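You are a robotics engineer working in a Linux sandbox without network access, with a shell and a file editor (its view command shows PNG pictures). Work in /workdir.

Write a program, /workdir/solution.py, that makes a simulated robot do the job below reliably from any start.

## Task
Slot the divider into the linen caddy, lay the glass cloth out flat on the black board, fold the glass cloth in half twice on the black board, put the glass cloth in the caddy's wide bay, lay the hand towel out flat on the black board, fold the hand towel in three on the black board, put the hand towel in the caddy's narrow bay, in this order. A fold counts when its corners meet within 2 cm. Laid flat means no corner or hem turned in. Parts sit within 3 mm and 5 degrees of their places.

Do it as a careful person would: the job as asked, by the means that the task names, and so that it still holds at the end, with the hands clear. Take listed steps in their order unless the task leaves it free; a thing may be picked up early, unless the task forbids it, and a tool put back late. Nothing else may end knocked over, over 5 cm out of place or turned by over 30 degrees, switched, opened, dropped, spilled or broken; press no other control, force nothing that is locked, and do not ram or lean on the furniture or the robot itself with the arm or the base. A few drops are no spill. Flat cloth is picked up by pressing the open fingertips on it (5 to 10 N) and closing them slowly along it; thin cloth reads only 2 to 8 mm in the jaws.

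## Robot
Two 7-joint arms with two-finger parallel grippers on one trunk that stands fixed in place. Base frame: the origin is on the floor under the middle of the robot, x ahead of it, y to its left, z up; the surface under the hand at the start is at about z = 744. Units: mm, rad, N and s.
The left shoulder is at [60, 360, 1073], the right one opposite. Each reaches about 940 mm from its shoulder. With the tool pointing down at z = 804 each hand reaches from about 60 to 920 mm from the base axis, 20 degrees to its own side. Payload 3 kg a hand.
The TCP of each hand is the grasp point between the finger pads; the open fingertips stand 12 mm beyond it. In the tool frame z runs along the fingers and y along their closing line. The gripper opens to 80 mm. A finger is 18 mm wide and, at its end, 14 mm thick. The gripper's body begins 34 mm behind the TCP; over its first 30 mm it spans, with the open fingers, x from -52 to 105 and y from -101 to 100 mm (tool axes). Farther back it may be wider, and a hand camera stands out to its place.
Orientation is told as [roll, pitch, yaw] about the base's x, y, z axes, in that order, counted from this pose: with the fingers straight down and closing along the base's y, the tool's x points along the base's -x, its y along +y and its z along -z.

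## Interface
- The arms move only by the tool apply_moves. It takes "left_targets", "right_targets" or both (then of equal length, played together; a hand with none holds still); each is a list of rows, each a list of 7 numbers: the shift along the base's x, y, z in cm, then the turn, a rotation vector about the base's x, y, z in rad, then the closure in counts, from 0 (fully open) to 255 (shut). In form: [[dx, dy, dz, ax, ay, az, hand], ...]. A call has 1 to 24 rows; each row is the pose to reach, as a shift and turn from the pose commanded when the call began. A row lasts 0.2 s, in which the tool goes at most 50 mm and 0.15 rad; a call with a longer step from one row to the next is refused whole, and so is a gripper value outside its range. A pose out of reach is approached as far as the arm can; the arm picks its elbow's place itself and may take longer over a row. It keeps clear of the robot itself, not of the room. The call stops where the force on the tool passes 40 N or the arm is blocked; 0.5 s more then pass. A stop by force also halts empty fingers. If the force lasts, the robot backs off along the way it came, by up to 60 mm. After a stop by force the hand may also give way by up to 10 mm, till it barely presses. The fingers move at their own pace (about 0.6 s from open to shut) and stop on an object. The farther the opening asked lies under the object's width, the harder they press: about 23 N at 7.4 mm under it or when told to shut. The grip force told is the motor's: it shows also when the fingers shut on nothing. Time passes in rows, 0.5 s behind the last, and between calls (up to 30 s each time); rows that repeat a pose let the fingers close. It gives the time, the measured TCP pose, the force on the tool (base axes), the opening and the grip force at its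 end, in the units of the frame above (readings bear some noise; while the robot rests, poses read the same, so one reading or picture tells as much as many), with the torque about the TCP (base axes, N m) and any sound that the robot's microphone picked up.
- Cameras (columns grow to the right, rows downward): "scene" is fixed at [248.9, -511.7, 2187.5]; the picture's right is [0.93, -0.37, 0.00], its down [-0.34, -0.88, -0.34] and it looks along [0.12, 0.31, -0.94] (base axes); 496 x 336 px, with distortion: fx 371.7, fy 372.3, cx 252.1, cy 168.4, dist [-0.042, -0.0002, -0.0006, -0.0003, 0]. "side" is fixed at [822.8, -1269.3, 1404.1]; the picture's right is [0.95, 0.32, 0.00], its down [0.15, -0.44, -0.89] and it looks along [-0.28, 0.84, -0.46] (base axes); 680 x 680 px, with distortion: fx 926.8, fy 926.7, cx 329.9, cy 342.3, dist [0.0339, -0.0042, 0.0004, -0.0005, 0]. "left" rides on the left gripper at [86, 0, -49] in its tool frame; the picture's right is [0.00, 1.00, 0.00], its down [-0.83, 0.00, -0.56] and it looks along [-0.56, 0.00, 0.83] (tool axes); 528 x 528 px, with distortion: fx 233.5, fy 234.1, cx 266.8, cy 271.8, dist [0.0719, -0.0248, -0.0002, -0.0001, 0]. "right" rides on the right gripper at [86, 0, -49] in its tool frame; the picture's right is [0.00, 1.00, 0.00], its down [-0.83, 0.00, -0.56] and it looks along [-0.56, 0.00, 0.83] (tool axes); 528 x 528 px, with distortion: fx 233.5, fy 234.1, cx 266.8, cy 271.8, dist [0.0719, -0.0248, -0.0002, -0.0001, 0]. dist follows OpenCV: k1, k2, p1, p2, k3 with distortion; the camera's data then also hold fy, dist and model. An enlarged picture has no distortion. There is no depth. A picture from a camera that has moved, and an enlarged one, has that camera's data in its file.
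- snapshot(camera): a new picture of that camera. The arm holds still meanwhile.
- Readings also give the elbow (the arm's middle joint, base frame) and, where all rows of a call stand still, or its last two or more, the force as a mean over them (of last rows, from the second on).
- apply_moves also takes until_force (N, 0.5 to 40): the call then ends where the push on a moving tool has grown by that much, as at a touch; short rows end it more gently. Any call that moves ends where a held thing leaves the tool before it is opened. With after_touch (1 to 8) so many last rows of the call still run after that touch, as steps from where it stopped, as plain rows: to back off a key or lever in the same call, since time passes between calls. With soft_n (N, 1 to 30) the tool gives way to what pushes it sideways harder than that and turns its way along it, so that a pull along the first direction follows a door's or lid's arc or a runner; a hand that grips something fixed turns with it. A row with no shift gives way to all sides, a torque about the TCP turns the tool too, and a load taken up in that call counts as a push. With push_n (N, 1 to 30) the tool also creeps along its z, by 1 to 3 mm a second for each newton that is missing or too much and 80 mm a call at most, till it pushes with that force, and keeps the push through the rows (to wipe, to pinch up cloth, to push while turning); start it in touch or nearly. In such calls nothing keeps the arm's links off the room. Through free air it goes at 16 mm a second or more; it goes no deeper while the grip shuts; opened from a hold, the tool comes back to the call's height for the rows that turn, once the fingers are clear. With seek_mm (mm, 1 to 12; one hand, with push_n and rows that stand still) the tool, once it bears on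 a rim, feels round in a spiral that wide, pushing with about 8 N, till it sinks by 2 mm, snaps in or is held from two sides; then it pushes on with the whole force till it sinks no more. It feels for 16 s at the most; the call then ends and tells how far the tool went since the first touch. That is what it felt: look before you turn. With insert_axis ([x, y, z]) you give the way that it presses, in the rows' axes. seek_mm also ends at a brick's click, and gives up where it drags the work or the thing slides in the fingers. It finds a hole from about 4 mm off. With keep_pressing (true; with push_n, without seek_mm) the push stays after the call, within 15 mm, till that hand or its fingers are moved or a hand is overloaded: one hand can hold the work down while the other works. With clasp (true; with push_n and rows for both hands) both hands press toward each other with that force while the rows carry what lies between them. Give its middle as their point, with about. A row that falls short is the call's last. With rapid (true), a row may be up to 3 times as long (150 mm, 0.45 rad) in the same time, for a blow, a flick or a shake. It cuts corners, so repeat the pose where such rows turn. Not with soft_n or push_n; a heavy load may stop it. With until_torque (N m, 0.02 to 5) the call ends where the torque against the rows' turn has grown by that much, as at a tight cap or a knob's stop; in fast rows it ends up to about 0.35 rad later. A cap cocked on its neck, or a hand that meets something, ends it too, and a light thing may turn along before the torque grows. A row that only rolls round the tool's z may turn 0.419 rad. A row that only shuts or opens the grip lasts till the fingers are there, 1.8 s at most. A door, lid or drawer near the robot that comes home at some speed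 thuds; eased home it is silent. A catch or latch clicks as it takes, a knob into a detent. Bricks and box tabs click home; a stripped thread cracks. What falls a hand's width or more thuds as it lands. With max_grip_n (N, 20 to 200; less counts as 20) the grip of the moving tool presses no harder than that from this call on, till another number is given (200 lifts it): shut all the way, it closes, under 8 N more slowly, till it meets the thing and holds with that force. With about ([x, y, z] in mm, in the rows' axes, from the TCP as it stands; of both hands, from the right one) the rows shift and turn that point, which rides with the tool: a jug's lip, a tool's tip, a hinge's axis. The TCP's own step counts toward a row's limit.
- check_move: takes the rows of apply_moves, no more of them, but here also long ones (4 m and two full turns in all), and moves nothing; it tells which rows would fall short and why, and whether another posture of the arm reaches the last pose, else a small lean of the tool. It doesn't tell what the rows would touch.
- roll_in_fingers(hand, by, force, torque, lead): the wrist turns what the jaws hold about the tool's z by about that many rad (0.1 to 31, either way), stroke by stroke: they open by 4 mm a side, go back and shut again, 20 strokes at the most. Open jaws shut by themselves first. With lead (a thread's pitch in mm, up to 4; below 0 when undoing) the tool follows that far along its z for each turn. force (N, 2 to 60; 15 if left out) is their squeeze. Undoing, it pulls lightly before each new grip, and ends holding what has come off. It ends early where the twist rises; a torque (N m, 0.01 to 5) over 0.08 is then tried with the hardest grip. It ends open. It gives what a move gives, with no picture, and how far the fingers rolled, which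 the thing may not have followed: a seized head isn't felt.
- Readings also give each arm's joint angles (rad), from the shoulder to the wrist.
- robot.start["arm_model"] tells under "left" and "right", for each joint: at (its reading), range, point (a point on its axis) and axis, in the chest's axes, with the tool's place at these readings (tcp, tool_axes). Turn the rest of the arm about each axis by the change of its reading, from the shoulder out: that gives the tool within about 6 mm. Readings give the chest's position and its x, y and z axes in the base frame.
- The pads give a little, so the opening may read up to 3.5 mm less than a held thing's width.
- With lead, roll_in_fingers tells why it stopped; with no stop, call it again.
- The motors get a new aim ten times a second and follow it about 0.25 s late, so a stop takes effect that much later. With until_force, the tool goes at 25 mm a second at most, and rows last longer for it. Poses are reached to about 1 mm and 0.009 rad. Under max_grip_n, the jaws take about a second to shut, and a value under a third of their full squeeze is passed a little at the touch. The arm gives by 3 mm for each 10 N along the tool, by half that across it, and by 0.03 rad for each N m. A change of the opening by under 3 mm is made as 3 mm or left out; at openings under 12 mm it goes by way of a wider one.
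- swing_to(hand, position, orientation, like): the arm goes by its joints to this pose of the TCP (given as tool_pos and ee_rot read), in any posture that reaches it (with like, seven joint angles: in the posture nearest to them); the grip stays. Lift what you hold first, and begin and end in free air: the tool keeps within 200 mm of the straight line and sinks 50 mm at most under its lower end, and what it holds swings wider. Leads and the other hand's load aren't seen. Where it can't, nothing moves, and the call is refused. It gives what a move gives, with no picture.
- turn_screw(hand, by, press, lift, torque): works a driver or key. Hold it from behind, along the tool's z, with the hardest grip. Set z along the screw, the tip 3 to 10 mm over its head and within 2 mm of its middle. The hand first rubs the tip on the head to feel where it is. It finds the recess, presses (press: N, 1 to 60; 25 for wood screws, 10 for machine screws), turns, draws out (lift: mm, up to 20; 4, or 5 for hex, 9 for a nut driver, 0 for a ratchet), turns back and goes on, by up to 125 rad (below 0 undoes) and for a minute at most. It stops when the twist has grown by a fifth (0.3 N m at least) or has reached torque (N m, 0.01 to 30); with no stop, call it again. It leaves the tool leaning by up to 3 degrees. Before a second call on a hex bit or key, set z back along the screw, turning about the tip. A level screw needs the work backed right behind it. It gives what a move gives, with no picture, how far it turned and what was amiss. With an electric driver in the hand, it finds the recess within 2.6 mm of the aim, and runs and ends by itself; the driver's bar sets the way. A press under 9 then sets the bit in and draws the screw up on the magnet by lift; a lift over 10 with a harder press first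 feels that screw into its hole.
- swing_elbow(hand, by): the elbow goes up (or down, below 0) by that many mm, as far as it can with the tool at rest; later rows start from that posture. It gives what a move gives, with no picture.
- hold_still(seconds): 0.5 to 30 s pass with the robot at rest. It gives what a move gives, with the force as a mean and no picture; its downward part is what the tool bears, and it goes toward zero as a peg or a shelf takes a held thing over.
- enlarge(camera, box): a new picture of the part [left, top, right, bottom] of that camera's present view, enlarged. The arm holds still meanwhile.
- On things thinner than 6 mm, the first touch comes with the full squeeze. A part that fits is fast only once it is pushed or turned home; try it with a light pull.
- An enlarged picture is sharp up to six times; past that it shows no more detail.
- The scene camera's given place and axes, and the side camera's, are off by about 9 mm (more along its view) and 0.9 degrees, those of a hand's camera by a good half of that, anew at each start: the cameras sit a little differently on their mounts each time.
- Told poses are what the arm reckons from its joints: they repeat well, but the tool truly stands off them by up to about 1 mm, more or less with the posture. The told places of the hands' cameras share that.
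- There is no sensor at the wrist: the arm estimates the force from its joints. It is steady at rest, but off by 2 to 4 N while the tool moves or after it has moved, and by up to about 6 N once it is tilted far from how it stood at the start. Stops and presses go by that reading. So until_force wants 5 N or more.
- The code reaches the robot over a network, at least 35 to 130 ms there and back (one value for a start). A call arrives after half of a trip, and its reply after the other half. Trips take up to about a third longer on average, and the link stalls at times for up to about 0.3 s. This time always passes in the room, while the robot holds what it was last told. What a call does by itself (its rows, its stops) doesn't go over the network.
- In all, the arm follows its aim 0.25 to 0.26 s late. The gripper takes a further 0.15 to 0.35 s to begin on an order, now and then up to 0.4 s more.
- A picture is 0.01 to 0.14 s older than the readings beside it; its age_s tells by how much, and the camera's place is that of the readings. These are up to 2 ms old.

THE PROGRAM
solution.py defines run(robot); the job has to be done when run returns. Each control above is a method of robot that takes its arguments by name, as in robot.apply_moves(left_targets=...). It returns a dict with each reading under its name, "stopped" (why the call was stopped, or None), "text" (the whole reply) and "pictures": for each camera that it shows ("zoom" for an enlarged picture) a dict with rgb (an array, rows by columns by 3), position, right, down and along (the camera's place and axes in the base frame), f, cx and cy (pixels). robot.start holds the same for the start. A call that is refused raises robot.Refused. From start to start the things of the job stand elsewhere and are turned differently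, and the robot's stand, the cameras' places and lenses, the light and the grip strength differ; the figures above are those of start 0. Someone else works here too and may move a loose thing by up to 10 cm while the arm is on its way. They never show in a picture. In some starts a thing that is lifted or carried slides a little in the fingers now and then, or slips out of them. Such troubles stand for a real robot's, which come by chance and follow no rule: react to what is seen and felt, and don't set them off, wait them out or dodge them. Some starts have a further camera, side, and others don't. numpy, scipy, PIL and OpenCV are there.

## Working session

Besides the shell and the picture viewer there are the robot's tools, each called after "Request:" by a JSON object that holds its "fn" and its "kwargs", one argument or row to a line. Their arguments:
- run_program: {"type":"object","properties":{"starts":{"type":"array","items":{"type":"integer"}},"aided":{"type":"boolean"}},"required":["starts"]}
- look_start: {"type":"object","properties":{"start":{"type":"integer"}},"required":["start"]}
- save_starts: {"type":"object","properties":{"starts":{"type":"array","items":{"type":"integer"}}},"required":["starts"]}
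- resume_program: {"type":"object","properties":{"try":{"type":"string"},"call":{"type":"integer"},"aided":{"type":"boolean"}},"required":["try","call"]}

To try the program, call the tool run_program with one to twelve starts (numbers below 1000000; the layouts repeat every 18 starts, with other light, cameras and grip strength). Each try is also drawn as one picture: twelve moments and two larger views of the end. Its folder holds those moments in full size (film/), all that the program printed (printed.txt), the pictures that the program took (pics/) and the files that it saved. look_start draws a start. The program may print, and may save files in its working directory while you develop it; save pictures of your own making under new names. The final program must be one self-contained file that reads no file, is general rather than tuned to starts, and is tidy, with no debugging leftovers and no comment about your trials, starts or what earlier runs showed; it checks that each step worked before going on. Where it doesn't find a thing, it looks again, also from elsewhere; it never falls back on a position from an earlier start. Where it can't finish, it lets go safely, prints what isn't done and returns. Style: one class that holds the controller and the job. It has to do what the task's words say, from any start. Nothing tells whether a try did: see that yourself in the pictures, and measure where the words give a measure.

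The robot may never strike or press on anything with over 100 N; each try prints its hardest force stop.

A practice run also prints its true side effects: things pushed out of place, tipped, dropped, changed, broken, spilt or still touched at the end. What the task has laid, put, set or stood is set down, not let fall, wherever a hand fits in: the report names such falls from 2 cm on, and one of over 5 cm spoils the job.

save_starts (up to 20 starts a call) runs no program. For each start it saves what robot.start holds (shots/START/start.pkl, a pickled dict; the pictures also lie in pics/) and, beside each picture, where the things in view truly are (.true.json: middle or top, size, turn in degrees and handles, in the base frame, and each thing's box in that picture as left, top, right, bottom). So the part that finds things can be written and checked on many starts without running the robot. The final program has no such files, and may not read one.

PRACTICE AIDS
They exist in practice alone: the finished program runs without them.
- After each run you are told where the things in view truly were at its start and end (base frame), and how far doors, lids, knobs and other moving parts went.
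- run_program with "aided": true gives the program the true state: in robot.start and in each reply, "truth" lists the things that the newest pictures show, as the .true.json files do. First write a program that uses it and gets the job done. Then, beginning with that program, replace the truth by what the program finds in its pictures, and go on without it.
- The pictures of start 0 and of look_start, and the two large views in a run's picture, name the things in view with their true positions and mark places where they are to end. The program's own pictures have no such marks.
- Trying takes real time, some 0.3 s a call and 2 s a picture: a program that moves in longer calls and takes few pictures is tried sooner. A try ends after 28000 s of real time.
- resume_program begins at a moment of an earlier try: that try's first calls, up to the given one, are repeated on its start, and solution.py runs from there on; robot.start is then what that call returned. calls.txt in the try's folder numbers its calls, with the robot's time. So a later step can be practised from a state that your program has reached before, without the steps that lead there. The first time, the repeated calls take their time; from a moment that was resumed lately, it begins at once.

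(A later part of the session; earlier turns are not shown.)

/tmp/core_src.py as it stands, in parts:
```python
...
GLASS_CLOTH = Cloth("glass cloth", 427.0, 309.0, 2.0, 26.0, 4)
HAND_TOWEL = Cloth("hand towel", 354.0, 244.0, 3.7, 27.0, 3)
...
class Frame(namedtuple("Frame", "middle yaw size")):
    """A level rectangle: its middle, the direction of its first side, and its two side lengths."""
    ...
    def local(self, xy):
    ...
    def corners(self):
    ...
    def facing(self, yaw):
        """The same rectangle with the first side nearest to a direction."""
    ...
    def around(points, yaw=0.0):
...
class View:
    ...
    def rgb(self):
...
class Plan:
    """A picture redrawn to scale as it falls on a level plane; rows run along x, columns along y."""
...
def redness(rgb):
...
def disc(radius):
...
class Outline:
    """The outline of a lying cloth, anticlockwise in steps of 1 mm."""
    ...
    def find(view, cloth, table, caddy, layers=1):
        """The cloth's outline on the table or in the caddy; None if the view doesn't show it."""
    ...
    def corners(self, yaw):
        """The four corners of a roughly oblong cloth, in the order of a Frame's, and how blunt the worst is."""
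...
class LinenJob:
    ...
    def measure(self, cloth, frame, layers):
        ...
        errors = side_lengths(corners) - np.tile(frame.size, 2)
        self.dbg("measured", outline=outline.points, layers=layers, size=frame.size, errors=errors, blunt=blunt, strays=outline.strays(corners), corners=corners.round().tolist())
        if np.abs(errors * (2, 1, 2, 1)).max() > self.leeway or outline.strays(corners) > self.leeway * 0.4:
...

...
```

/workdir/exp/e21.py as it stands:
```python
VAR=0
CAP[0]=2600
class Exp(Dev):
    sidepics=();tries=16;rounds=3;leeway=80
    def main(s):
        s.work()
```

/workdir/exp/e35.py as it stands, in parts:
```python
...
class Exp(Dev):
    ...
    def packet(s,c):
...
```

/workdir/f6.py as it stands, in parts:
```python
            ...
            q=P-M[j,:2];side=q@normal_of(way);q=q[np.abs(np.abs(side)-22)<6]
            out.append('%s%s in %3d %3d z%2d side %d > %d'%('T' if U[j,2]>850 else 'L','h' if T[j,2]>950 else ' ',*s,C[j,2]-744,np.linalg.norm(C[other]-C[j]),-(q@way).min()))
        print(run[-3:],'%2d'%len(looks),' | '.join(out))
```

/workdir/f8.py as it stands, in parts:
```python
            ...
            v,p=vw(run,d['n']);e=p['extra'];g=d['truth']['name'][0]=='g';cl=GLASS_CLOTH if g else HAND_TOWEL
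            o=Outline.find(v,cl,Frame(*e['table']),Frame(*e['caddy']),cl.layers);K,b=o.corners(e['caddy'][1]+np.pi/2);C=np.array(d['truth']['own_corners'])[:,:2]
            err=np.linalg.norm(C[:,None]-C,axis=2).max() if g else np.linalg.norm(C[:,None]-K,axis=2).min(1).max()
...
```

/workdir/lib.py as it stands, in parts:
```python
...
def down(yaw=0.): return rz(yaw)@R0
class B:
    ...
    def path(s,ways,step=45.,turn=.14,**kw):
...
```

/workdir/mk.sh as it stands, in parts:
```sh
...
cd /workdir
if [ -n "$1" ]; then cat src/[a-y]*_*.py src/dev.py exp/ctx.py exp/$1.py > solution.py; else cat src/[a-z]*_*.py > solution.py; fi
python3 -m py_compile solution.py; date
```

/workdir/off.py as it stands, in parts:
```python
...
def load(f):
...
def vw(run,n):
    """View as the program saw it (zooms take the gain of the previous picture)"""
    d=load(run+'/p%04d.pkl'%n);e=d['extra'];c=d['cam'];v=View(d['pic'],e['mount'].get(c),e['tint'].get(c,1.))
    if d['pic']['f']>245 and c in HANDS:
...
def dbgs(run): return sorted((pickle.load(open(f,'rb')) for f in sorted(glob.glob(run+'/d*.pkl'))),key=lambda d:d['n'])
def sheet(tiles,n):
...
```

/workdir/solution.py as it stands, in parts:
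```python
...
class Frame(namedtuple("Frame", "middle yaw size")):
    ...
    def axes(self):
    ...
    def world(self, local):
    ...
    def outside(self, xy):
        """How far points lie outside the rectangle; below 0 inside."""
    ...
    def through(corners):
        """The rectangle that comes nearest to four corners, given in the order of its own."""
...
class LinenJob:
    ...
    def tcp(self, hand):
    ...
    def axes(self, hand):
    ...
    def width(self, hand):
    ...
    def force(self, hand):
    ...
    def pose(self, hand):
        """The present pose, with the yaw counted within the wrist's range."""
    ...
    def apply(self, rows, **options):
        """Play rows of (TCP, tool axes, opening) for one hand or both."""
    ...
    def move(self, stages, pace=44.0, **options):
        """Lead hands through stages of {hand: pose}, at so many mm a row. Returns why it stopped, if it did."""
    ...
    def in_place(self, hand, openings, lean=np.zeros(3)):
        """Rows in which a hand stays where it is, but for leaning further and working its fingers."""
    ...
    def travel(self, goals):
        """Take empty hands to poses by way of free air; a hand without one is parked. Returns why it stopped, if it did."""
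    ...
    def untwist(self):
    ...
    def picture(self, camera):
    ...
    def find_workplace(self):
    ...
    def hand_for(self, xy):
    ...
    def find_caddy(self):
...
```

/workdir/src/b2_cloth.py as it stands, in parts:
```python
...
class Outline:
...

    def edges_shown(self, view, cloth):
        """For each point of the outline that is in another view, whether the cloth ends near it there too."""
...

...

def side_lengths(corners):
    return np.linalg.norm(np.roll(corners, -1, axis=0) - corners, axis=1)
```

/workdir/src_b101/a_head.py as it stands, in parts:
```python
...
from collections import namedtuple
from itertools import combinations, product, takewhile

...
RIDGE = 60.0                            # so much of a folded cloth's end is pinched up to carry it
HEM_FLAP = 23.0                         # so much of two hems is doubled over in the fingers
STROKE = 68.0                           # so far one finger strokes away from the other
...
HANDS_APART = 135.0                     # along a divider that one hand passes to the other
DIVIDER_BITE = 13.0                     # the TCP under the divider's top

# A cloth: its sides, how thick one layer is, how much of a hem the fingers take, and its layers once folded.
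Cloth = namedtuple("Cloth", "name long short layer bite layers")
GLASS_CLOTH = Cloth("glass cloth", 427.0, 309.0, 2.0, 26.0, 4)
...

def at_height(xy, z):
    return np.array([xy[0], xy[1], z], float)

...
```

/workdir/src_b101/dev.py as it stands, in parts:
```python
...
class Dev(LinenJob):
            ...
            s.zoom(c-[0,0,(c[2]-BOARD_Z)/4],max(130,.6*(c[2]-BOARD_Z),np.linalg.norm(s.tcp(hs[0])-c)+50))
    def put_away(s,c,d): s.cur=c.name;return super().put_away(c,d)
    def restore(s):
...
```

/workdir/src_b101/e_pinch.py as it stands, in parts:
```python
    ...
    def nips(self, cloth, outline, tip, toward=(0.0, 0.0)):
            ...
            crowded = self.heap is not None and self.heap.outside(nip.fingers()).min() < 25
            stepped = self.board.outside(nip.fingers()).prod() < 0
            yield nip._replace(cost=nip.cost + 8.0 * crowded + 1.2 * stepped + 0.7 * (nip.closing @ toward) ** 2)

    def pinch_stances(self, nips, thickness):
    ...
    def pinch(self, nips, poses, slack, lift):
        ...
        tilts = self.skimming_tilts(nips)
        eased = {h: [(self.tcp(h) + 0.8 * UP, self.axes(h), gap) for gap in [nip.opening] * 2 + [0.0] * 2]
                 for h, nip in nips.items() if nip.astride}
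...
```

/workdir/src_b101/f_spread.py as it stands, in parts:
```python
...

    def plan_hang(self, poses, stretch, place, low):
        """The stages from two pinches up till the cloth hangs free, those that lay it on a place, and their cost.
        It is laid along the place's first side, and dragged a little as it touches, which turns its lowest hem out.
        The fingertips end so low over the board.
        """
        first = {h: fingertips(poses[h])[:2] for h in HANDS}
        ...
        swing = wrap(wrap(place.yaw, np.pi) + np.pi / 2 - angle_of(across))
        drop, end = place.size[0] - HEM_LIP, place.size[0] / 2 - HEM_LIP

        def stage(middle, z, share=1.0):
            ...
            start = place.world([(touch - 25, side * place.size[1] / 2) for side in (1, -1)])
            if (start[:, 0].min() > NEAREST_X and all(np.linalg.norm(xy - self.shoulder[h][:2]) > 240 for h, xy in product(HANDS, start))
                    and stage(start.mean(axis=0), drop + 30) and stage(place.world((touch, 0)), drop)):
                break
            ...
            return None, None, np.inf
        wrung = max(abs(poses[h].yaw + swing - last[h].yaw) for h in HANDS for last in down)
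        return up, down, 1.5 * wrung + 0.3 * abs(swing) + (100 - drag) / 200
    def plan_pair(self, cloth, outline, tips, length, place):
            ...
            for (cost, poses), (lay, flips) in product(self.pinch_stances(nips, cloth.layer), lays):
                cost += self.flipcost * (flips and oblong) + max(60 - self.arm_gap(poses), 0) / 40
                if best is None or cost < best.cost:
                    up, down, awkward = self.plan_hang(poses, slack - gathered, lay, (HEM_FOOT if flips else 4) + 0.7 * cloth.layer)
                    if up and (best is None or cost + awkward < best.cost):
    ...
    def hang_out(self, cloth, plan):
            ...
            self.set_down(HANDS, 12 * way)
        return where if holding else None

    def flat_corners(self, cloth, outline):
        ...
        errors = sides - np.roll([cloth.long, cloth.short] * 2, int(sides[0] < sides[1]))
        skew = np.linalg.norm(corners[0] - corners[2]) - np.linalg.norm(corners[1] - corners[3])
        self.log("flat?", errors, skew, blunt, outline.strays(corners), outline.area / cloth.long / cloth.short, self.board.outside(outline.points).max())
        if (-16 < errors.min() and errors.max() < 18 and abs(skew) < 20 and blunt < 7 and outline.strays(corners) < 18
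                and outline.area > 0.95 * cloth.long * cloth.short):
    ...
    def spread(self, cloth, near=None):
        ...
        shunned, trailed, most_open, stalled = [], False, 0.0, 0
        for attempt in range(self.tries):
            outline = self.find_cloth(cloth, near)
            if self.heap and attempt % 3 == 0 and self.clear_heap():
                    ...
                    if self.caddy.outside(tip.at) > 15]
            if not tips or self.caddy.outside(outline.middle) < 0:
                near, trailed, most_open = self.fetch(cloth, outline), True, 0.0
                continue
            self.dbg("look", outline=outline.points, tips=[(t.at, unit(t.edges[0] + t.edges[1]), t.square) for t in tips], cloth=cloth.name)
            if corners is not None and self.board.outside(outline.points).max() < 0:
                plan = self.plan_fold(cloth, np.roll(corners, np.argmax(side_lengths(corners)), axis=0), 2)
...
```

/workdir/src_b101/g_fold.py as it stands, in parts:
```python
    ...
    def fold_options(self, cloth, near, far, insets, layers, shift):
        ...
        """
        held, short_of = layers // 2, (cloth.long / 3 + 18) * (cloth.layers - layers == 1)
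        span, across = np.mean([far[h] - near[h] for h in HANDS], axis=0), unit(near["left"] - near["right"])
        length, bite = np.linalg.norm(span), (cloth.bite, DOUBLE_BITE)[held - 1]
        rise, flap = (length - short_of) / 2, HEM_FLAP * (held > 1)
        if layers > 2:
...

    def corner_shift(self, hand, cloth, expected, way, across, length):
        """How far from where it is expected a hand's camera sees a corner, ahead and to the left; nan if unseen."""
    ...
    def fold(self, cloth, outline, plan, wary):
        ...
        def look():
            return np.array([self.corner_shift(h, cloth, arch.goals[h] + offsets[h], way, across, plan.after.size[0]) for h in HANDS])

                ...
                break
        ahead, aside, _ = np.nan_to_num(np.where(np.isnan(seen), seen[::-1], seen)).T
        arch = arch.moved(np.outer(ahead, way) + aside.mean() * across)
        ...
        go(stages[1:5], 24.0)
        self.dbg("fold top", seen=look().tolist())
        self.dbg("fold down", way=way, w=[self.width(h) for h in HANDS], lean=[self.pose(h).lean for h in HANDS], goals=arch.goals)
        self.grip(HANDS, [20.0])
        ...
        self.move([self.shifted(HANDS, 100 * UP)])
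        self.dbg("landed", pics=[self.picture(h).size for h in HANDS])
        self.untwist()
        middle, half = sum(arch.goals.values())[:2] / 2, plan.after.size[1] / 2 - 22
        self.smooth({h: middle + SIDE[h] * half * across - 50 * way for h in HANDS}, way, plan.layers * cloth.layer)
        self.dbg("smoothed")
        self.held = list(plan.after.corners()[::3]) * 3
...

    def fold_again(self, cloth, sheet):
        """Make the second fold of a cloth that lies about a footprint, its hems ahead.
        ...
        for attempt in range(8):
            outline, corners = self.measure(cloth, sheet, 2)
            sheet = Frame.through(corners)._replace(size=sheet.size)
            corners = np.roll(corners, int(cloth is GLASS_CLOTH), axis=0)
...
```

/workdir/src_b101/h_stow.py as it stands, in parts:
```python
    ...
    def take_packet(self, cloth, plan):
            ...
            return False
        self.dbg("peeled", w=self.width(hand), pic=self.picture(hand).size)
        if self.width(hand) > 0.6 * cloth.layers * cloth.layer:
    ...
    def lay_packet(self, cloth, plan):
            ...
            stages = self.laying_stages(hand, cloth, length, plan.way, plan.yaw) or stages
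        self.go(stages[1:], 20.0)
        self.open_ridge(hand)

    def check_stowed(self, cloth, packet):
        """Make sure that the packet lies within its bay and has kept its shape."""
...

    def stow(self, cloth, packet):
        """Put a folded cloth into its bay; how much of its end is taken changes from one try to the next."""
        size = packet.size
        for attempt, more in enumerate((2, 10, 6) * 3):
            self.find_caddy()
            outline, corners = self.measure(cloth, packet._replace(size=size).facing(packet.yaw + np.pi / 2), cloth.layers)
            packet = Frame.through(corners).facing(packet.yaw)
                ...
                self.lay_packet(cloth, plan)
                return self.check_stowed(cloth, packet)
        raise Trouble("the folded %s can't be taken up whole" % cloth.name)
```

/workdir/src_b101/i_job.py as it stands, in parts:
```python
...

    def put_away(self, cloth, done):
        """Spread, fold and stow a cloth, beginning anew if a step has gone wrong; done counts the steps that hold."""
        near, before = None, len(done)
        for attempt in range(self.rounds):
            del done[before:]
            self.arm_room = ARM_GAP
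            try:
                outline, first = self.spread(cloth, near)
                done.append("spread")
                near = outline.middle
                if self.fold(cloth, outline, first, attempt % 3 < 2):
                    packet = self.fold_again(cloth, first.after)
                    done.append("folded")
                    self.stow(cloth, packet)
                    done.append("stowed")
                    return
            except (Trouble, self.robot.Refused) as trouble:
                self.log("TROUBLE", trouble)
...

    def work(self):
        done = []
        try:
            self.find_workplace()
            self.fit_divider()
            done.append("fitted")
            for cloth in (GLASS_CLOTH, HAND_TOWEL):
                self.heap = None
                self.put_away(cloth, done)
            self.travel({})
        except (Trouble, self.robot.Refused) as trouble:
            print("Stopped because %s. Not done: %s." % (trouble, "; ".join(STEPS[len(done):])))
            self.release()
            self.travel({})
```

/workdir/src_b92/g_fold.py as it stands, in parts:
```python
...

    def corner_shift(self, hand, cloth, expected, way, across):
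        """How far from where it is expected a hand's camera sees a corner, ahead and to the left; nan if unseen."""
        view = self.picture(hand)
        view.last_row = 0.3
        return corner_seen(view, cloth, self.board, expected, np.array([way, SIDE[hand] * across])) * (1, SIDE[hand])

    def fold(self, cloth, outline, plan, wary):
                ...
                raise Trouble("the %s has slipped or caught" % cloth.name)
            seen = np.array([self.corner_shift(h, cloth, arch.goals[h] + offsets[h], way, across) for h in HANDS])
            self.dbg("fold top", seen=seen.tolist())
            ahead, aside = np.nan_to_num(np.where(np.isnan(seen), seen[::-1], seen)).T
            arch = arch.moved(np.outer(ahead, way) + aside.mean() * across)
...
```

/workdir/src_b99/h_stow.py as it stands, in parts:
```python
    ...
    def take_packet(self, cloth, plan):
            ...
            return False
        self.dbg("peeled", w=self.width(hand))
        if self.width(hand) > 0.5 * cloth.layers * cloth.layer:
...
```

View /workdir/view/a.png

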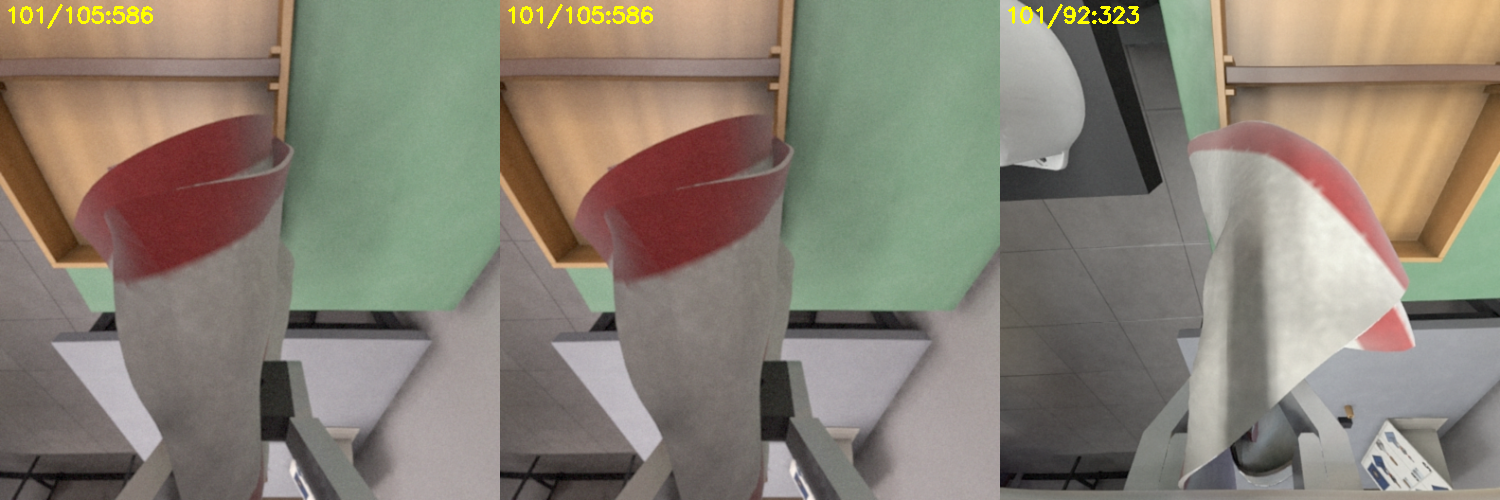

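```bash
cd /workdir && cat > a1.py <<'E'
from off import *
rows=[];tiles=[]
for run in sorted(glob.glob('runs/099*')+glob.glob('runs/101*')):
    for d in dbgs(run):
        if d['tag']=='stowed' and os.path.exists(run+'/p%04d.pkl'%d['n']):
            v,p=vw(run,d['n']);e=p['extra'];g=d['truth']['name'][0]=='g';cl=GLASS_CLOTH if g else HAND_TOWEL
            o=Outline.find(v,cl,Frame(*e['table']),Frame(*e['caddy']),cl.layers);K,b=o.corners(e['caddy'][1]+np.pi/2);C=np.array(d['truth']['own_corners'])[:,:2]
            err=np.linalg.norm(C[:,None]-C,axis=2).max() if g else np.linalg.norm(C[:,None]-K,axis=2).min(1).max()
            plan=Plan(v,o.middle,150,o.z,1.);rgb=cv2.GaussianBlur(plan.rgb,(0,0),1.)
            inside=cv2.fillPoly(np.zeros(rgb.shape[:2],np.uint8),[(o.points-plan.origin)[:,::-1].round().astype(np.int32)],1)
            m=(cv2.erode(inside,disc(20))>0)&(cv2.erode((redness(rgb)<.1).astype(np.uint8),disc(5))>0)
            s=ndimage.gaussian_gradient_magnitude(np.log(plan.rgb[...,2]+8),1.5)
            im=np.clip(plan.rgb*1.3,0,255).astype(np.uint8)[:,:,::-1].copy();im[m&(s>.012)]=(0,255,255);im[m&(s>.02)]=(0,0,255)
            cv2.putText(im,'%s e%d'%(run[14:],err),(2,14),0,.5,(0,255,255),1)
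            rows.append((cl.name[0],round(err),run[5:],[int((m&(s>t)).sum()) for t in(.012,.02,.03)],im))
rows.sort(key=lambda r:r[:3])
for r in rows:print(*r[:4])
sheet([r[4] for r in rows],7)
E
rm -f view/a.png; python3 a1.py
```

```text
g 9 101_start102 [63, 0, 0]
g 15 101_start104 [1108, 111, 0]
g 16 101_start94 [1535, 826, 518]
g 21 099_start86 [773, 457, 273]
g 21 101_start106 [683, 175, 96]
g 22 099_start78 [892, 66, 0]
g 28 101_start101 [142, 0, 0]
g 28 101_start97 [452, 96, 49]
g 29 101_start99 [293, 40, 0]
g 38 099_start89 [1333, 288, 58]
g 46 099_start72 [1093, 140, 0]
g 110 101_start92 [2983, 991, 312]
g 114 099_start73 [1537, 573, 205]
g 148 099_start80 [4082, 1747, 750]
h 20 101_start102 [366, 0, 0]
h 21 101_start106 [96, 0, 0]
h 22 101_start97 [206, 0, 0]
h 33 099_start73 [438, 17, 0]
h 39 099_start78 [529, 0, 0]
h 48 101_start92 [437, 0, 0]
h 51 099_start89 [570, 3, 0]
h 52 099_start86 [161, 0, 0]
h 59 099_start72 [281, 0, 0]
```

```bash
cd /workdir && cat > f9.py <<'E'
from off import *
np.set_printoptions(precision=0,suppress=True,linewidth=220)
# towel packets: true corners' distance in from the packet's sides (across, along, z)
for run in sorted(sum((glob.glob('runs/'+a) for a in sys.argv[1].split(',')),[])):
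    for d in dbgs(run):
        if d['truth']['name'][0]!='h':continue
        if d['tag']=='measured' and d['layers']==3: P=d['outline']
        elif d['tag']=='stowed' and os.path.exists(run+'/p%04d.pkl'%d['n']):
            v,p=vw(run,d['n']);e=p['extra'];P=Outline.find(v,HAND_TOWEL,Frame(*e['table']),Frame(*e['caddy']),3).points
        else: continue
        F=Frame.around(P);F=F.facing(F.yaw+np.pi/2*np.argmin(F.size));C=np.array(d['truth']['own_corners']);L=F.local(C);Q=F.local(P);out=[]
        for c,z in sorted(zip(L.tolist(),C[:,2]),key=lambda a:(a[0][0]>0,a[0][1])):
            s=np.sign(c);q=Q*s;c=np.abs(c);e1=q[(q[:,0]>15)&(q[:,0]<40),1].max();e0=q[(q[:,1]>e1-35)&(q[:,1]<e1-15),0].max()
            out.append('%3d %3d z%2d'%(e0-c[0],e1-c[1],z-744))
        print(run[5:],d['n'],d['tag'][:4],F.size,' | '.join(out))
E
python3 f9.py '101*'
```

```text
101_start102 442 meas [121. 254.]  12   1 z11 |  17  11 z14 |   2   1 z22 |   1   4 z22
101_start102 462 stow [124. 256.]  12   7 z25 |  16   6 z13 |   0   5 z21 |   5   0 z20
101_start106 445 meas [119. 256.]   8   7 z16 |   8   4 z20 |  10   1 z21 |  11   2 z16
101_start106 466 stow [121. 252.]  10   8 z14 |  22   7 z26 |  10   3 z22 |   0   6 z20
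101_start92 462 meas [120. 259.]  15  19 z24 |   9  -1 z11 |   4   5 z17 |  16   3 z26
101_start92 482 stow [121. 267.]   8  25 z12 |  48   2 z10 |   6   1 z17 |   2  11 z32
101_start97 347 meas [119. 255.]   5   4 z20 |   6   3 z21 |  10   1 z 9 |  10  14 z13
101_start97 367 stow [124. 256.]   6   9 z23 |   9  -1 z19 |  21   1 z13 |   8   9 z10
```

```bash
cd /workdir && cat > /tmp/p.py <<'E'
from sub import *
H,B,E_,F,G,S,J='src/a_head.py','src/b2_cloth.py','src/e_pinch.py','src/f_spread.py','src/g_fold.py','src/h_stow.py','src/i_job.py'
sub(H,'HEM_FLAP = 23.0                         # so much of two hems is doubled over in the fingers','HEM_FLAP = {2: 5.0, 3: 0.0, 4: 25.0}    # so much of a fold\'s hem is doubled over in the fingers, by its layers')
sub(H,'DIVIDER_BITE = 13.0                     # the TCP under the divider\'s top\n','''DIVIDER_BITE = 13.0                     # the TCP under the divider's top
PATIENCE = 600.0                        # s; so long a cloth is folded anew unless its corners surely meet
TIME_LIMIT = 2000.0                     # s; no cloth is shaken out after this
''')
sub(H,'def at_height(xy, z):','''def folded_size(cloth, layers):
    """The sides of a folded cloth, across its last crease and along it."""
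    if cloth is HAND_TOWEL:
        return np.array([cloth.long * (4 - layers) / 3, cloth.short])
    return np.array([cloth.long / 2, cloth.short] if layers == 2 else [cloth.short / 2, cloth.long / 2])


def at_height(xy, z):''')
sub(B,'''    def edges_shown(self, view, cloth):''','''    def is_doubled(self, cloth):
        return 0.87 * Frame.around(self.points).size.prod() < self.area < 0.58 * cloth.long * cloth.short

    def wrinkled(self):
        """How much of the cloth's area, away from its edges and stripes, is shaded by wrinkles."""
        plan = Plan(self.view, self.middle, 170, self.z, 1.0)
        inside = cv2.fillPoly(np.zeros(plan.seen.shape, np.uint8), [(self.points - plan.origin)[:, ::-1].astype(np.int32)], 1)
        plain = (redness(cv2.GaussianBlur(plan.rgb, (0, 0), 1.0)) < 0.1).astype(np.uint8)
        slope = ndimage.gaussian_gradient_magnitude(np.log(plan.rgb[..., 2] + 8), 1.5)
        return int(np.sum(cv2.erode(inside, disc(20)) & cv2.erode(plain, disc(5)) & (slope > 0.012)))

    def edges_shown(self, view, cloth):''')
sub(B,'''def side_lengths(corners):
    return np.linalg.norm(np.roll(corners, -1, axis=0) - corners, axis=1)
''','''def side_lengths(corners):
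    return np.linalg.norm(np.roll(corners, -1, axis=0) - corners, axis=1)


def skew_of(corners):
    """By how much the two diagonals differ."""
    return float(np.ptp(np.linalg.norm(corners[:2] - corners[2:], axis=1)))
''')
# pinching
sub(E_,'''            stepped = self.board.outside(nip.fingers()).prod() < 0
            yield nip''','''            stepped = self.board.outside(nip.fingers()).prod() < 0
            if self.caddy.outside(nip.fingers()).min() > 16:
                yield nip''')
sub(E_,'self.tcp(h) + 0.8 * UP','self.tcp(h) + 1.2 * UP')
rep(E_,'smooth','''    def smooth(self, sheet, thickness):
        """Pin a sheet near its two corners ahead with one finger of each hand, and stroke its hem out with the other."""
        places = sheet.world([(sheet.size[0] / 2 - 56, side * (sheet.size[1] / 2 - 22)) for side in (1, -1)])
        places = sorted(places, key=lambda xy: xy @ (self.tcp("right") - self.tcp("left"))[:2])
        nips = {h: Nip(at, sheet.axes[0], 80.0 - STROKE, 0.02 + 0.005 * thickness) for h, at in zip(HANDS, places)}
        poses = min((poses for _, poses in self.pinch_stances(nips, thickness)), default=None,
                    key=lambda poses: sum(abs(poses[h].yaw - self.pose(h).yaw) for h in HANDS))
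        if poses and not self.travel(self.over(nips, poses, 60)) and self.press(nips, poses, 2.0):
            self.log("pinned", [(fingertips(self.pose(h))[2] - BOARD_Z, self.force(h)) for h in nips])
            rows = {h: self.in_place(h, np.minimum(np.linspace(80 - STROKE, 100, 10)[1:], 80)) for h in nips}
            self.apply({h: [(at + at_height((gap - nip.opening) / 2 * nip.closing, 0.0), axes, gap) for at, axes, gap in rows[h]]
                        for h, nip in nips.items()}, push_n=PINCH_PUSH)
            self.move([self.shifted(nips, 120 * UP)])
''')
# spreading
rep(F,'fetch','''    def shake_out(self, cloth, outline):
        """Pinch up the top layer of a cloth that is folded or in the caddy and draw it out; returns where to."""
        ring, frame = outline.points.astype(np.float32), Frame.around(outline.points)
        spots = sorted(frame.world(list(product(np.linspace(-0.4, 0.4, 9), repeat=2)) * frame.size),
                       key=lambda xy: -cv2.pointPolygonTest(ring, xy.tolist(), True))
        for spot, closing in product(spots, self.caddy.axes):
            hand, nip = self.hand_for(spot), Nip(spot, closing, 64.0)
            caged = any(self.bay(kind).outside(nip.fingers()).max() < -16 for kind in (GLASS_CLOTH, HAND_TOWEL))
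            options = list(self.pinch_stances({hand: nip}, 12.0 if caged else 4.0))
            if options and (caged or self.caddy.outside(nip.fingers()).min() > 16):
                poses = min(options, key=lambda option: option[0] + 0.05 * abs(option[1][hand].yaw))[1]
                if self.travel(self.over({hand: nip}, poses, 90)) or not self.pinch({hand: nip}, poses, 8.0 + 25 * caged, 160 * UP):
                    break
                return self.trail(cloth, hand)
        return None
''')
sub(F,'''    def plan_hang(self, poses, stretch, place, low):''','''    def plan_hang(self, cloth, poses, stretch, place, flips):''')
sub(F,'''        The fingertips end so low over the board.
        """''','''        """''')
sub(F,'''        drop, end = place.size[0] - HEM_LIP, place.size[0] / 2 - HEM_LIP
''','''        drop, end = place.size[0] - HEM_LIP, place.size[0] / 2 - HEM_LIP + HEM_FOOT * (not flips)
        low = (HEM_FOOT if flips else 4) + 0.7 * cloth.layer
''')
sub(F,'''            if (start[:, 0].min() > NEAREST_X and all(np.linalg.norm(xy - self.shoulder[h][:2]) > 240 for h, xy in product(HANDS, start))
''','''            if (start[:, 0].min() > NEAREST_X and self.table.local(start)[:, 0].max() < self.table.size[0] / 2 - 75
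                    and all(np.linalg.norm(xy - self.shoulder[h][:2]) > 240 for h, xy in product(HANDS, start))
''')
sub(F,'''        wrung = max(abs(poses''','''        down[-1] = {h: pose._replace(at=pose.at + 12 * np.linalg.norm(pose.lean) * UP) for h, pose in down[-1].items()}
        wrung = max(abs(poses''')
sub(F,'self.plan_hang(poses, slack - gathered, lay, (HEM_FOOT if flips else 4) + 0.7 * cloth.layer)','self.plan_hang(cloth, poses, slack - gathered, lay, flips)')
sub(F,'self.flipcost * (flips and oblong)','0.8 * (flips and oblong)')
sub(F,'''        return where if holding else None
''','''        if len(holding) == 2 and plan.place.size[0] == cloth.long and all(nip.dip for nip in plan.nips.values()):
            self.dbg("let go", pic=self.picture("scene").size)
            self.smooth(plan.place, cloth.layer)
        return where if holding else None
''')
sub(F,'''        skew = np.linalg.norm(corners[0] - corners[2]) - np.linalg.norm(corners[1] - corners[3])
        self.log("flat?", errors, skew,''','''        self.log("flat?", errors, skew_of(corners),''')
sub(F,'abs(skew) < 20 and blunt < 7 and','skew_of(corners) < 20 and blunt < 12 and')
sub(F,'''        for attempt in range(self.tries):
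            outline''','''        for attempt in takewhile(lambda _: self.state["time_s"] < TIME_LIMIT, range(24)):
            outline''')
sub(F,'''            if not tips or self.caddy.outside(outline.middle) < 0:
                near, trailed, most_open = self.fetch(cloth, outline), True, 0.0
                continue
''','''            if not tips or self.caddy.outside(outline.middle) < 0 or attempt < 3 and outline.is_doubled(cloth):
                self.dbg("look", outline=outline.points, tips=[], cloth=cloth.name)
                self.held, near, trailed, most_open = [], self.shake_out(cloth, outline), False, 0.0
                continue
''')
sub(F,'self.board.outside(outline.points).max() < 0:','self.board.outside(outline.points).max() < 3:')
# folding
rep(G,'measure','''    def measure(self, cloth, frame, layers, strict):
        """The outline and the corners of a folded cloth that lies about a footprint, its first side across the crease.

        Corners that miss each other make it too long or skew; unless strict, only a sure miss counts.
        """
        outline = self.find_cloth(cloth, frame.middle, 380.0, layers)
        corners, size, leeway = outline.corners(frame.yaw)[0], folded_size(cloth, layers), 1.0 if strict else 2.1
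        errors = (side_lengths(corners).reshape(2, 2) - size) / leeway
        least, most = (-20, 12) if layers == 2 else (-6, 8)
        self.dbg("measured", outline=outline.points, layers=layers, strict=strict, errors=errors.ravel() * leeway, skew=skew_of(corners), blunt=outline.corners(frame.yaw)[1], strays=outline.strays(corners), corners=corners.round().tolist())
        if (np.any(errors < (least, -11)) or np.any(errors > (most, 0.065 * size[1]))
                or max(skew_of(corners), outline.strays(corners)) > 12 * leeway):
            raise Trouble("the %s isn't folded true" % cloth.name)
        return outline, corners
''')
sub(G,'(cloth.long / 3 + 18) * (cloth.layers - layers == 1)','(cloth.long / 3 + 15) * (cloth.layers - layers == 1)')
sub(G,'HEM_FLAP * (held > 1)','HEM_FLAP[layers]')
sub(G,'''        self.untwist()
        middle, half = sum(arch.goals.values())[:2] / 2, plan.after.size[1] / 2 - 22
        self.smooth({h: middle + SIDE[h] * half * across - 50 * way for h in HANDS}, way, plan.layers * cloth.layer)
''','''        hem = sum(arch.goals.values())[:2] / 2 + 6 * way
        self.smooth(plan.after._replace(middle=hem - plan.after.size[0] / 2 * way, yaw=angle_of(way)), plan.layers * cloth.layer)
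''')
sub(G,'def fold_again(self, cloth, sheet):','def fold_again(self, cloth, sheet, strict):')
sub(G,'''self.measure(cloth, sheet, 2)
            sheet = Frame.through(corners)._replace(size=sheet.size)''','''self.measure(cloth, sheet, 2, strict and not attempt)
            sheet = Frame.through(corners)''')
sub(G,'''        self.dbg("landed", pics=[self.picture(h).size for h in HANDS])''','''        self.dbg("landed")''')
sub(G,'''        self.dbg("fold top", seen=look().tolist())\n''','')
rep(G,'corner_shift','''    def corner_shift(self, hand, cloth, expected, way, across):
        """How far from where it is expected a hand's camera sees a corner, ahead and to the left; nan if unseen."""
        view = self.picture(hand)
        view.last_row = 0.3
        return corner_seen(view, cloth, self.board, expected, np.array([way, SIDE[hand] * across])) * (1, SIDE[hand])
''')
sub(G,', way, across, plan.after.size[0]) for h in HANDS])',', way, across) for h in HANDS])')
sub(G,'ahead, aside, _ = np.nan_to_num','ahead, aside = np.nan_to_num')
# stowing
sub(S,'''        self.go(stages[1:], 20.0)
''','''        if self.move(stages[1:], 20.0) and self.tcp(hand)[2] > RIM_Z:
            raise Trouble("the %s has slipped or caught" % cloth.name)
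''')
sub(S,', w=self.width(hand), pic=self.picture(hand).size)',', w=self.width(hand))')
rep(S,'check_stowed','''    def check_stowed(self, cloth):
        """Make sure that the packet lies within its bay and has kept its shape."""
        self.find_caddy()
        bay, area = self.bay(cloth), folded_size(cloth, cloth.layers).prod()
        outline = Outline.find(self.look_along(self.hand_for(bay.middle), bay), cloth, self.table, self.caddy, cloth.layers)
        self.dbg("stowed", over=outline and bay.outside(outline.points).max(), wrinkled=outline and outline.wrinkled(), area=outline and outline.area / area)
        if not (outline and bay.outside(outline.points).max() < 16 and 0.84 < outline.area / area < 1.11 and outline.wrinkled() < 2300):
            raise Trouble("the %s doesn't lie folded in its bay" % cloth.name)
''')
sub(S,'def stow(self, cloth, packet):','def stow(self, cloth, packet, strict):')
sub(S,'        size = packet.size\n','')
sub(S,'self.measure(cloth, packet._replace(size=size).facing(packet.yaw + np.pi / 2), cloth.layers)','self.measure(cloth, packet.facing(packet.yaw + np.pi / 2), cloth.layers, strict and not attempt)')
sub(S,'self.check_stowed(cloth, packet)','self.check_stowed(cloth)')
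rep(J,'put_away','''    def put_away(self, cloth, done):
        """Spread, fold and stow a cloth, beginning anew if a step has gone wrong; done lists the steps that hold."""
        near, before, began = None, len(done), self.state["time_s"]
        for attempt in takewhile(lambda _: self.state["time_s"] < TIME_LIMIT, range(10)):
            self.arm_room = ARM_GAP
            try:
                outline, first = self.spread(cloth, near)
                near, strict = outline.middle, self.state["time_s"] - began < PATIENCE
                if self.fold(cloth, outline, first, attempt % 3 < 2):
                    self.stow(cloth, self.fold_again(cloth, first.after, strict), strict)
                    return
            except (Trouble, self.robot.Refused) as trouble:
                self.log("TROUBLE", trouble)
                near = None
                self.release()
        raise Trouble("the %s could not be folded and stowed" % cloth.name)
''')
sub(J,'def put_away(self, cloth, done):','def put_away(self, cloth):')
sub(J,'; done lists the steps that hold."""','."""')
sub(J,'near, before, began = None, len(done), self.state["time_s"]','near, began = None, self.state["time_s"]')
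rep(J,'work','''    def work(self):
        left = STEPS
        try:
            self.find_workplace()
            self.fit_divider()
            for cloth, left in ((GLASS_CLOTH, STEPS[1:]), (HAND_TOWEL, STEPS[4:])):
                self.heap, self.held = None, []
                self.put_away(cloth)
        except (Trouble, self.robot.Refused) as trouble:
            print("Stopped because %s. Not done: %s." % (trouble, "; ".join(left)))
        with suppress(Trouble, self.robot.Refused):
            self.release()
            self.travel({})
''')
sub(H,'from itertools','from contextlib import suppress\nfrom itertools')
sub('src/dev.py','def put_away(s,c,d): s.cur=c.name;return super().put_away(c,d)','def put_away(s,c): s.cur=c.name;return super().put_away(c)')
E
python3 /tmp/p.py && sed -i 's/CAP\[0\]=2600/CAP[0]=3700/' exp/e21.py && ./mk.sh e21 && python3 /tmp/undef.py solution.py; grep -n "fetch\|self.tries\|self.leeway\|self.rounds" src/[a-y]*_*.py; python3 - <<'E'
from off import *
for r in sorted(glob.glob('runs/101_*')):
    e=load(sorted(glob.glob(r+'/p*.pkl'))[12])['extra'];T=Frame(*e['table']);print(round(T.middle[0]+T.size[0]/2-e['board'][0][0]),end=' ')
E
cat t14.py | head -30
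```

```text
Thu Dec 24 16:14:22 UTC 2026
self.?  {'yaw', 'goals', 'at', '_replace', 'closing'}
unused {'restore', 'VAR', 'json', 'jaws', '__getattr__'}
415 420 420 422 405 419 411 417 414 413 413 407 from t8 import *
from multiprocessing import Pool
J.pulls=(6.,6.)
def _slide(s,a,b,t):
    s.travel=lambda *a:True
    LinenJob.slide(s,a,b,t)
J.slide=_slide
def f(c):
    j=job(c);out=[]
    for cl in(GLASS_CLOTH,HAND_TOWEL):
        j.heap=Frame(j.board.world((170,380)),0.,np.array([190.,220])) if cl is GLASS_CLOTH else None
        A=j.plan_place(cl.long,cl.short,True);r=[];t=time.time();S=lambda F:'%s%.2f'%((F.middle-c).astype(int),F.yaw)
        for dx,dy,da in((15,25,-.12),(15,-25,.12),(-15,-25,-.12),(0,0,0)):
            F=Frame(A.middle+(dx,dy),A.yaw+da,A.size);p=j.plan_fold(cl,F.corners(),2);r.append('%.1f'%p.cost if p else '--')
        try:
            r.append(S(p.after));k=np.roll(p.after.corners(),int(cl is GLASS_CLOTH),axis=0);q=j.plan_fold(cl,k,cl.layers)
            r.append('(%.1f)'%q.cost if q else '(-)')
            if 1:
                L=Frame.through(k);g=j.shove(cl,L,2,BETWEEN_HANDS,lambda fr:j.plan_fold(cl,fr.corners(),cl.layers),q.cost-(2 if cl is HAND_TOWEL else .1) if q else np.inf)
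                if g: r.append('shove%.1f'%(g.yaw-L.yaw));q=j.plan_fold(cl,g.corners(),cl.layers)
            r.append('2nd %.1f %s gap%d lean%s'%(q.cost,S(q.after),j.arm_gap(q.poses),np.array([np.linalg.norm(x.lean) for x in q.poses.values()])))
            for sg in(-1,1):
                P=q.after.facing(q.after.yaw+sg*np.pi/2);w=j.plan_carry(cl,P);r.append('carry %.1f'%w.cost if w else 'nocarry')
        except Exception as e: r.append(repr(e))
        out.append('%s %s %s %.1fs'%(cl.name[0],S(A),' '.join(r),(time.time()-t)))
    return '%s\n  %s\n  %s'%(c,*out)
if __name__=='__main__':
    for o in Pool(2).map(f,BOARDS):print(o)
```

```bash
cd /workdir && ls && ls src && wc -l src/*.py && python3 /tmp/undef.py solution.py && cat mk.sh && cat exp/e21.py && cat src/dev.py
```

```text
__pycache__
a1.py
a_tmp.py
calls.py
cs.py
ctx.py
e1.py
e2.py
exp
f1.py
f2.py
f3.py
f4.py
f5.py
f6.py
f7.py
f8.py
f9.py
fd.py
fs.py
hg.py
l.sh
lastp.sh
lg.sh
lib.py
me.py
mk.sh
mont.py
nf.py
nips.py
nt.py
nz.py
off.py
ov.py
pics
pk.py
pl.py
pv.py
runs
rv.py
sd.py
shots
show.py
sm.py
solution.py
src
src_b101
src_b29
src_b43
src_b47
src_b63
src_b82
src_b91
src_b92
src_b99
src_v1
st.py
start0
sub.py
t1.py
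t10.py
t11.py
t12.py
t13.py
t14.py
t15.py
t16.py
t17.py
t18.py
t19.py
t2.py
t20.py
t3.py
t4.py
t5.py
t6.py
t7.py
t8.py
t9.py
ta.py
tc.py
tx.py
v.sh
view
a_head.py
b1_view.py
b2_cloth.py
c_motion.py
d_look.py
d_z_divider.py
dev.py
e_pinch.py
f_spread.py
g_fold.py
h_stow.py
i_job.py
z_run.py
   188 src/a_head.py
   313 src/b1_view.py
   200 src/b2_cloth.py
   279 src/c_motion.py
   131 src/d_look.py
   167 src/d_z_divider.py
    72 src/dev.py
   191 src/e_pinch.py
   301 src/f_spread.py
   191 src/g_fold.py
   105 src/h_stow.py
    44 src/i_job.py
     4 src/z_run.py
  2186 total
self.?  {'closing', 'at', 'yaw', 'goals', '_replace'}
unused {'VAR', '__getattr__', 'restore', 'json', 'jaws'}
#!/bin/bash
# mk.sh exp  -> dev build ; mk.sh -> final
cd /workdir
if [ -n "$1" ]; then cat src/[a-y]*_*.py src/dev.py exp/ctx.py exp/$1.py > solution.py; else cat src/[a-z]*_*.py > solution.py; fi
python3 -m py_compile solution.py; date
VAR=0
CAP[0]=3700
class Exp(Dev):
    sidepics=();tries=16;rounds=3;leeway=80
    def main(s):
        s.work()

import time, pickle, traceback, json
SX=[565.0,598.6,427.3,406.1,672.8,473.4,507.5,462.2,483.9,519.6,600.4,652.7,624.2,567.9,403.9,617.8,408.6,547.0]
np.set_printoptions(precision=1,suppress=True,linewidth=200)
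CAP=[1e9]
class Spy:
    def __init__(s,robot):
        s.r=robot;s.start=robot.start;s.Refused=robot.Refused;s.truth={};s.n=0;s.t0=time.time();s.t=robot.start.get('time_s',0);s.f=open('log.txt','w');s.g=open('texts.txt','w');s.last=robot.start;s.note(robot.start)
    def note(s,o):
        for x in o.get('truth') or []: s.truth[x['name']]=x
        if 'time_s' in o: s.t=o['time_s'];s.last=o
    def log(s,*a): print('[%d %.0f|%.0f]'%(s.n,s.t,time.time()-s.t0),*a,file=s.f,flush=True)
    def __getattr__(s,name):
        def call(**kw):
            if time.time()-s.t0>CAP[0]: raise TimeoutError
            o=getattr(s.r,name)(**kw);s.n+=1;s.note(o)
            print('#',s.n,name,{k:(v if 'targets' not in k else (len(v),np.round(v[-1],2).tolist())) for k,v in kw.items()},'\n',o['text'],file=s.g,flush=True)
            for n in('glass cloth','hand towel'):
                if n in s.truth: print('T',n,s.truth[n]['own_corners'],file=s.g,flush=True)
            if o.get('stopped'): s.log('STOPPED',o['stopped'])
            for c,p in (o.get('pictures') or {}).items():
                q=dict(p);q['rgb']=cv2.imencode('.png',p['rgb'][:,:,::-1])[1]
                pickle.dump(dict(pic=q,cam=kw.get('camera'),truth=s.truth,state={k:v for k,v in s.last.items() if k not in('pictures','truth','text','arm_model')},extra=s.extra()),open('p%04d.pkl'%s.n,'wb'))
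            return o
        return call
class Dev(LinenJob):
    def __init__(s,robot):
        spy=Spy(robot);spy.extra=lambda:{k:(tuple(v) if isinstance(v,tuple) else v) for k,v in vars(s).items() if k in('mount','board','caddy','table','slot','tint','heap')}
        if 'arm_model' not in robot.start:
            spy.start=dict(robot.hold_still(seconds=.5));spy.note(spy.start);spy.start['arm_model']={h:{'point':[[60,360*SIDE[h],0]]} for h in HANDS}
        super().__init__(spy);s.log=spy.log;s.T=spy.truth
        s.k=int(np.argmin(np.abs(np.array(SX)-spy.start['left_tool_pos'][0])))
    fine=False;pulls=(6.,6.);flipcost=.8;more=1.;tries=7;rounds=3;leeway=40;cur='glass cloth';sidepics=()
    def dbg(s,tag,**kw):
        if tag in('tilted','opened','stroked'):
            if not s.fine:return
            s.robot.enlarge(camera='right',box=[264-130,375-130,264+130,375+130])
        t=s.T.get(s.cur)
        s.log('DBG',tag,{k:(round(v,2) if isinstance(v,float) else v) for k,v in kw.items() if k not in('outline','tips','nips','cloth','corners')},*( (np.array(t['own_corners']).astype(int).tolist(),t['lies_open']) if t else ()))
        pickle.dump(dict(tag=tag,n=s.robot.n,truth=t,**kw),open('d%04d_%s.pkl'%(s.robot.n,tag.replace(' ','_')),'wb'))
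        if tag in s.sidepics:
            hs=[h for h in HANDS if s.opening[h]==0] or HANDS;c=np.mean([s.tcp(h) for h in hs],0)
            s.zoom(c-[0,0,(c[2]-BOARD_Z)/4],max(130,.6*(c[2]-BOARD_Z),np.linalg.norm(s.tcp(hs[0])-c)+50))
    def put_away(s,c): s.cur=c.name;return super().put_away(c)
    def restore(s):
        s.robot.snapshot(camera='scene');b=[v for k,v in s.T.items() if 'board' in k][0];b=np.array((b.get('top') or b.get('middle') or b.get('centre'))[:2])
        for k,v in min(CTXS,key=lambda c:np.linalg.norm(b-c['board'][0])).items():
            if isinstance(v,tuple): v=Frame(np.array(v[0]),v[1],np.array(v[2]))
            elif isinstance(v,dict): v={a:np.array(b) for a,b in v.items()}
            setattr(s,k,v)
        s.tint=s.tint or {c:np.ones(3) for c in('left','right','scene')};s.slot=s.slot or 23.
        for h in HANDS:
            s.opening[h]=0. if s.width(h)<16 else s.width(h)
    def zoom(s,at,r=110,cam='side'):
        try:
            if not hasattr(s,'sv'): s.sv=View(s.robot.snapshot(camera=cam)['pictures'][cam])
            s.enlarged(cam,s.sv,np.array([at[:2],at[:2]]),np.array([at[2]-r*.6,at[2]+r*.3]),r)
        except Exception: pass
    def jaws(s,hs=HANDS,r=95):
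        for h in hs: s.robot.enlarge(camera=h,box=[264-r,375-r,264+r,375+r])
    def own(s,n): return np.array(s.T[n]['own_corners'])
def run(robot):
    j=Exp(robot)
    try: j.main()
    except Exception: j.log('EXC',traceback.format_exc())
    j.log('END')
def _see(s,tag,pic=True):
    if not pic: s.robot.snapshot(camera='scene')
    else:
        hs=s.watch;c=np.mean([s.tcp(h) for h in hs],0);s.zoom(at_height(c,min(c[2],790)),70 if len(hs)==1 else np.linalg.norm(s.tcp(hs[0])-c)+30)
    s.dbg('see',what=tag,at=[fingertips(s.pose(h)).round() for h in HANDS])
Dev.see=_see;Dev.watch=HANDS
```

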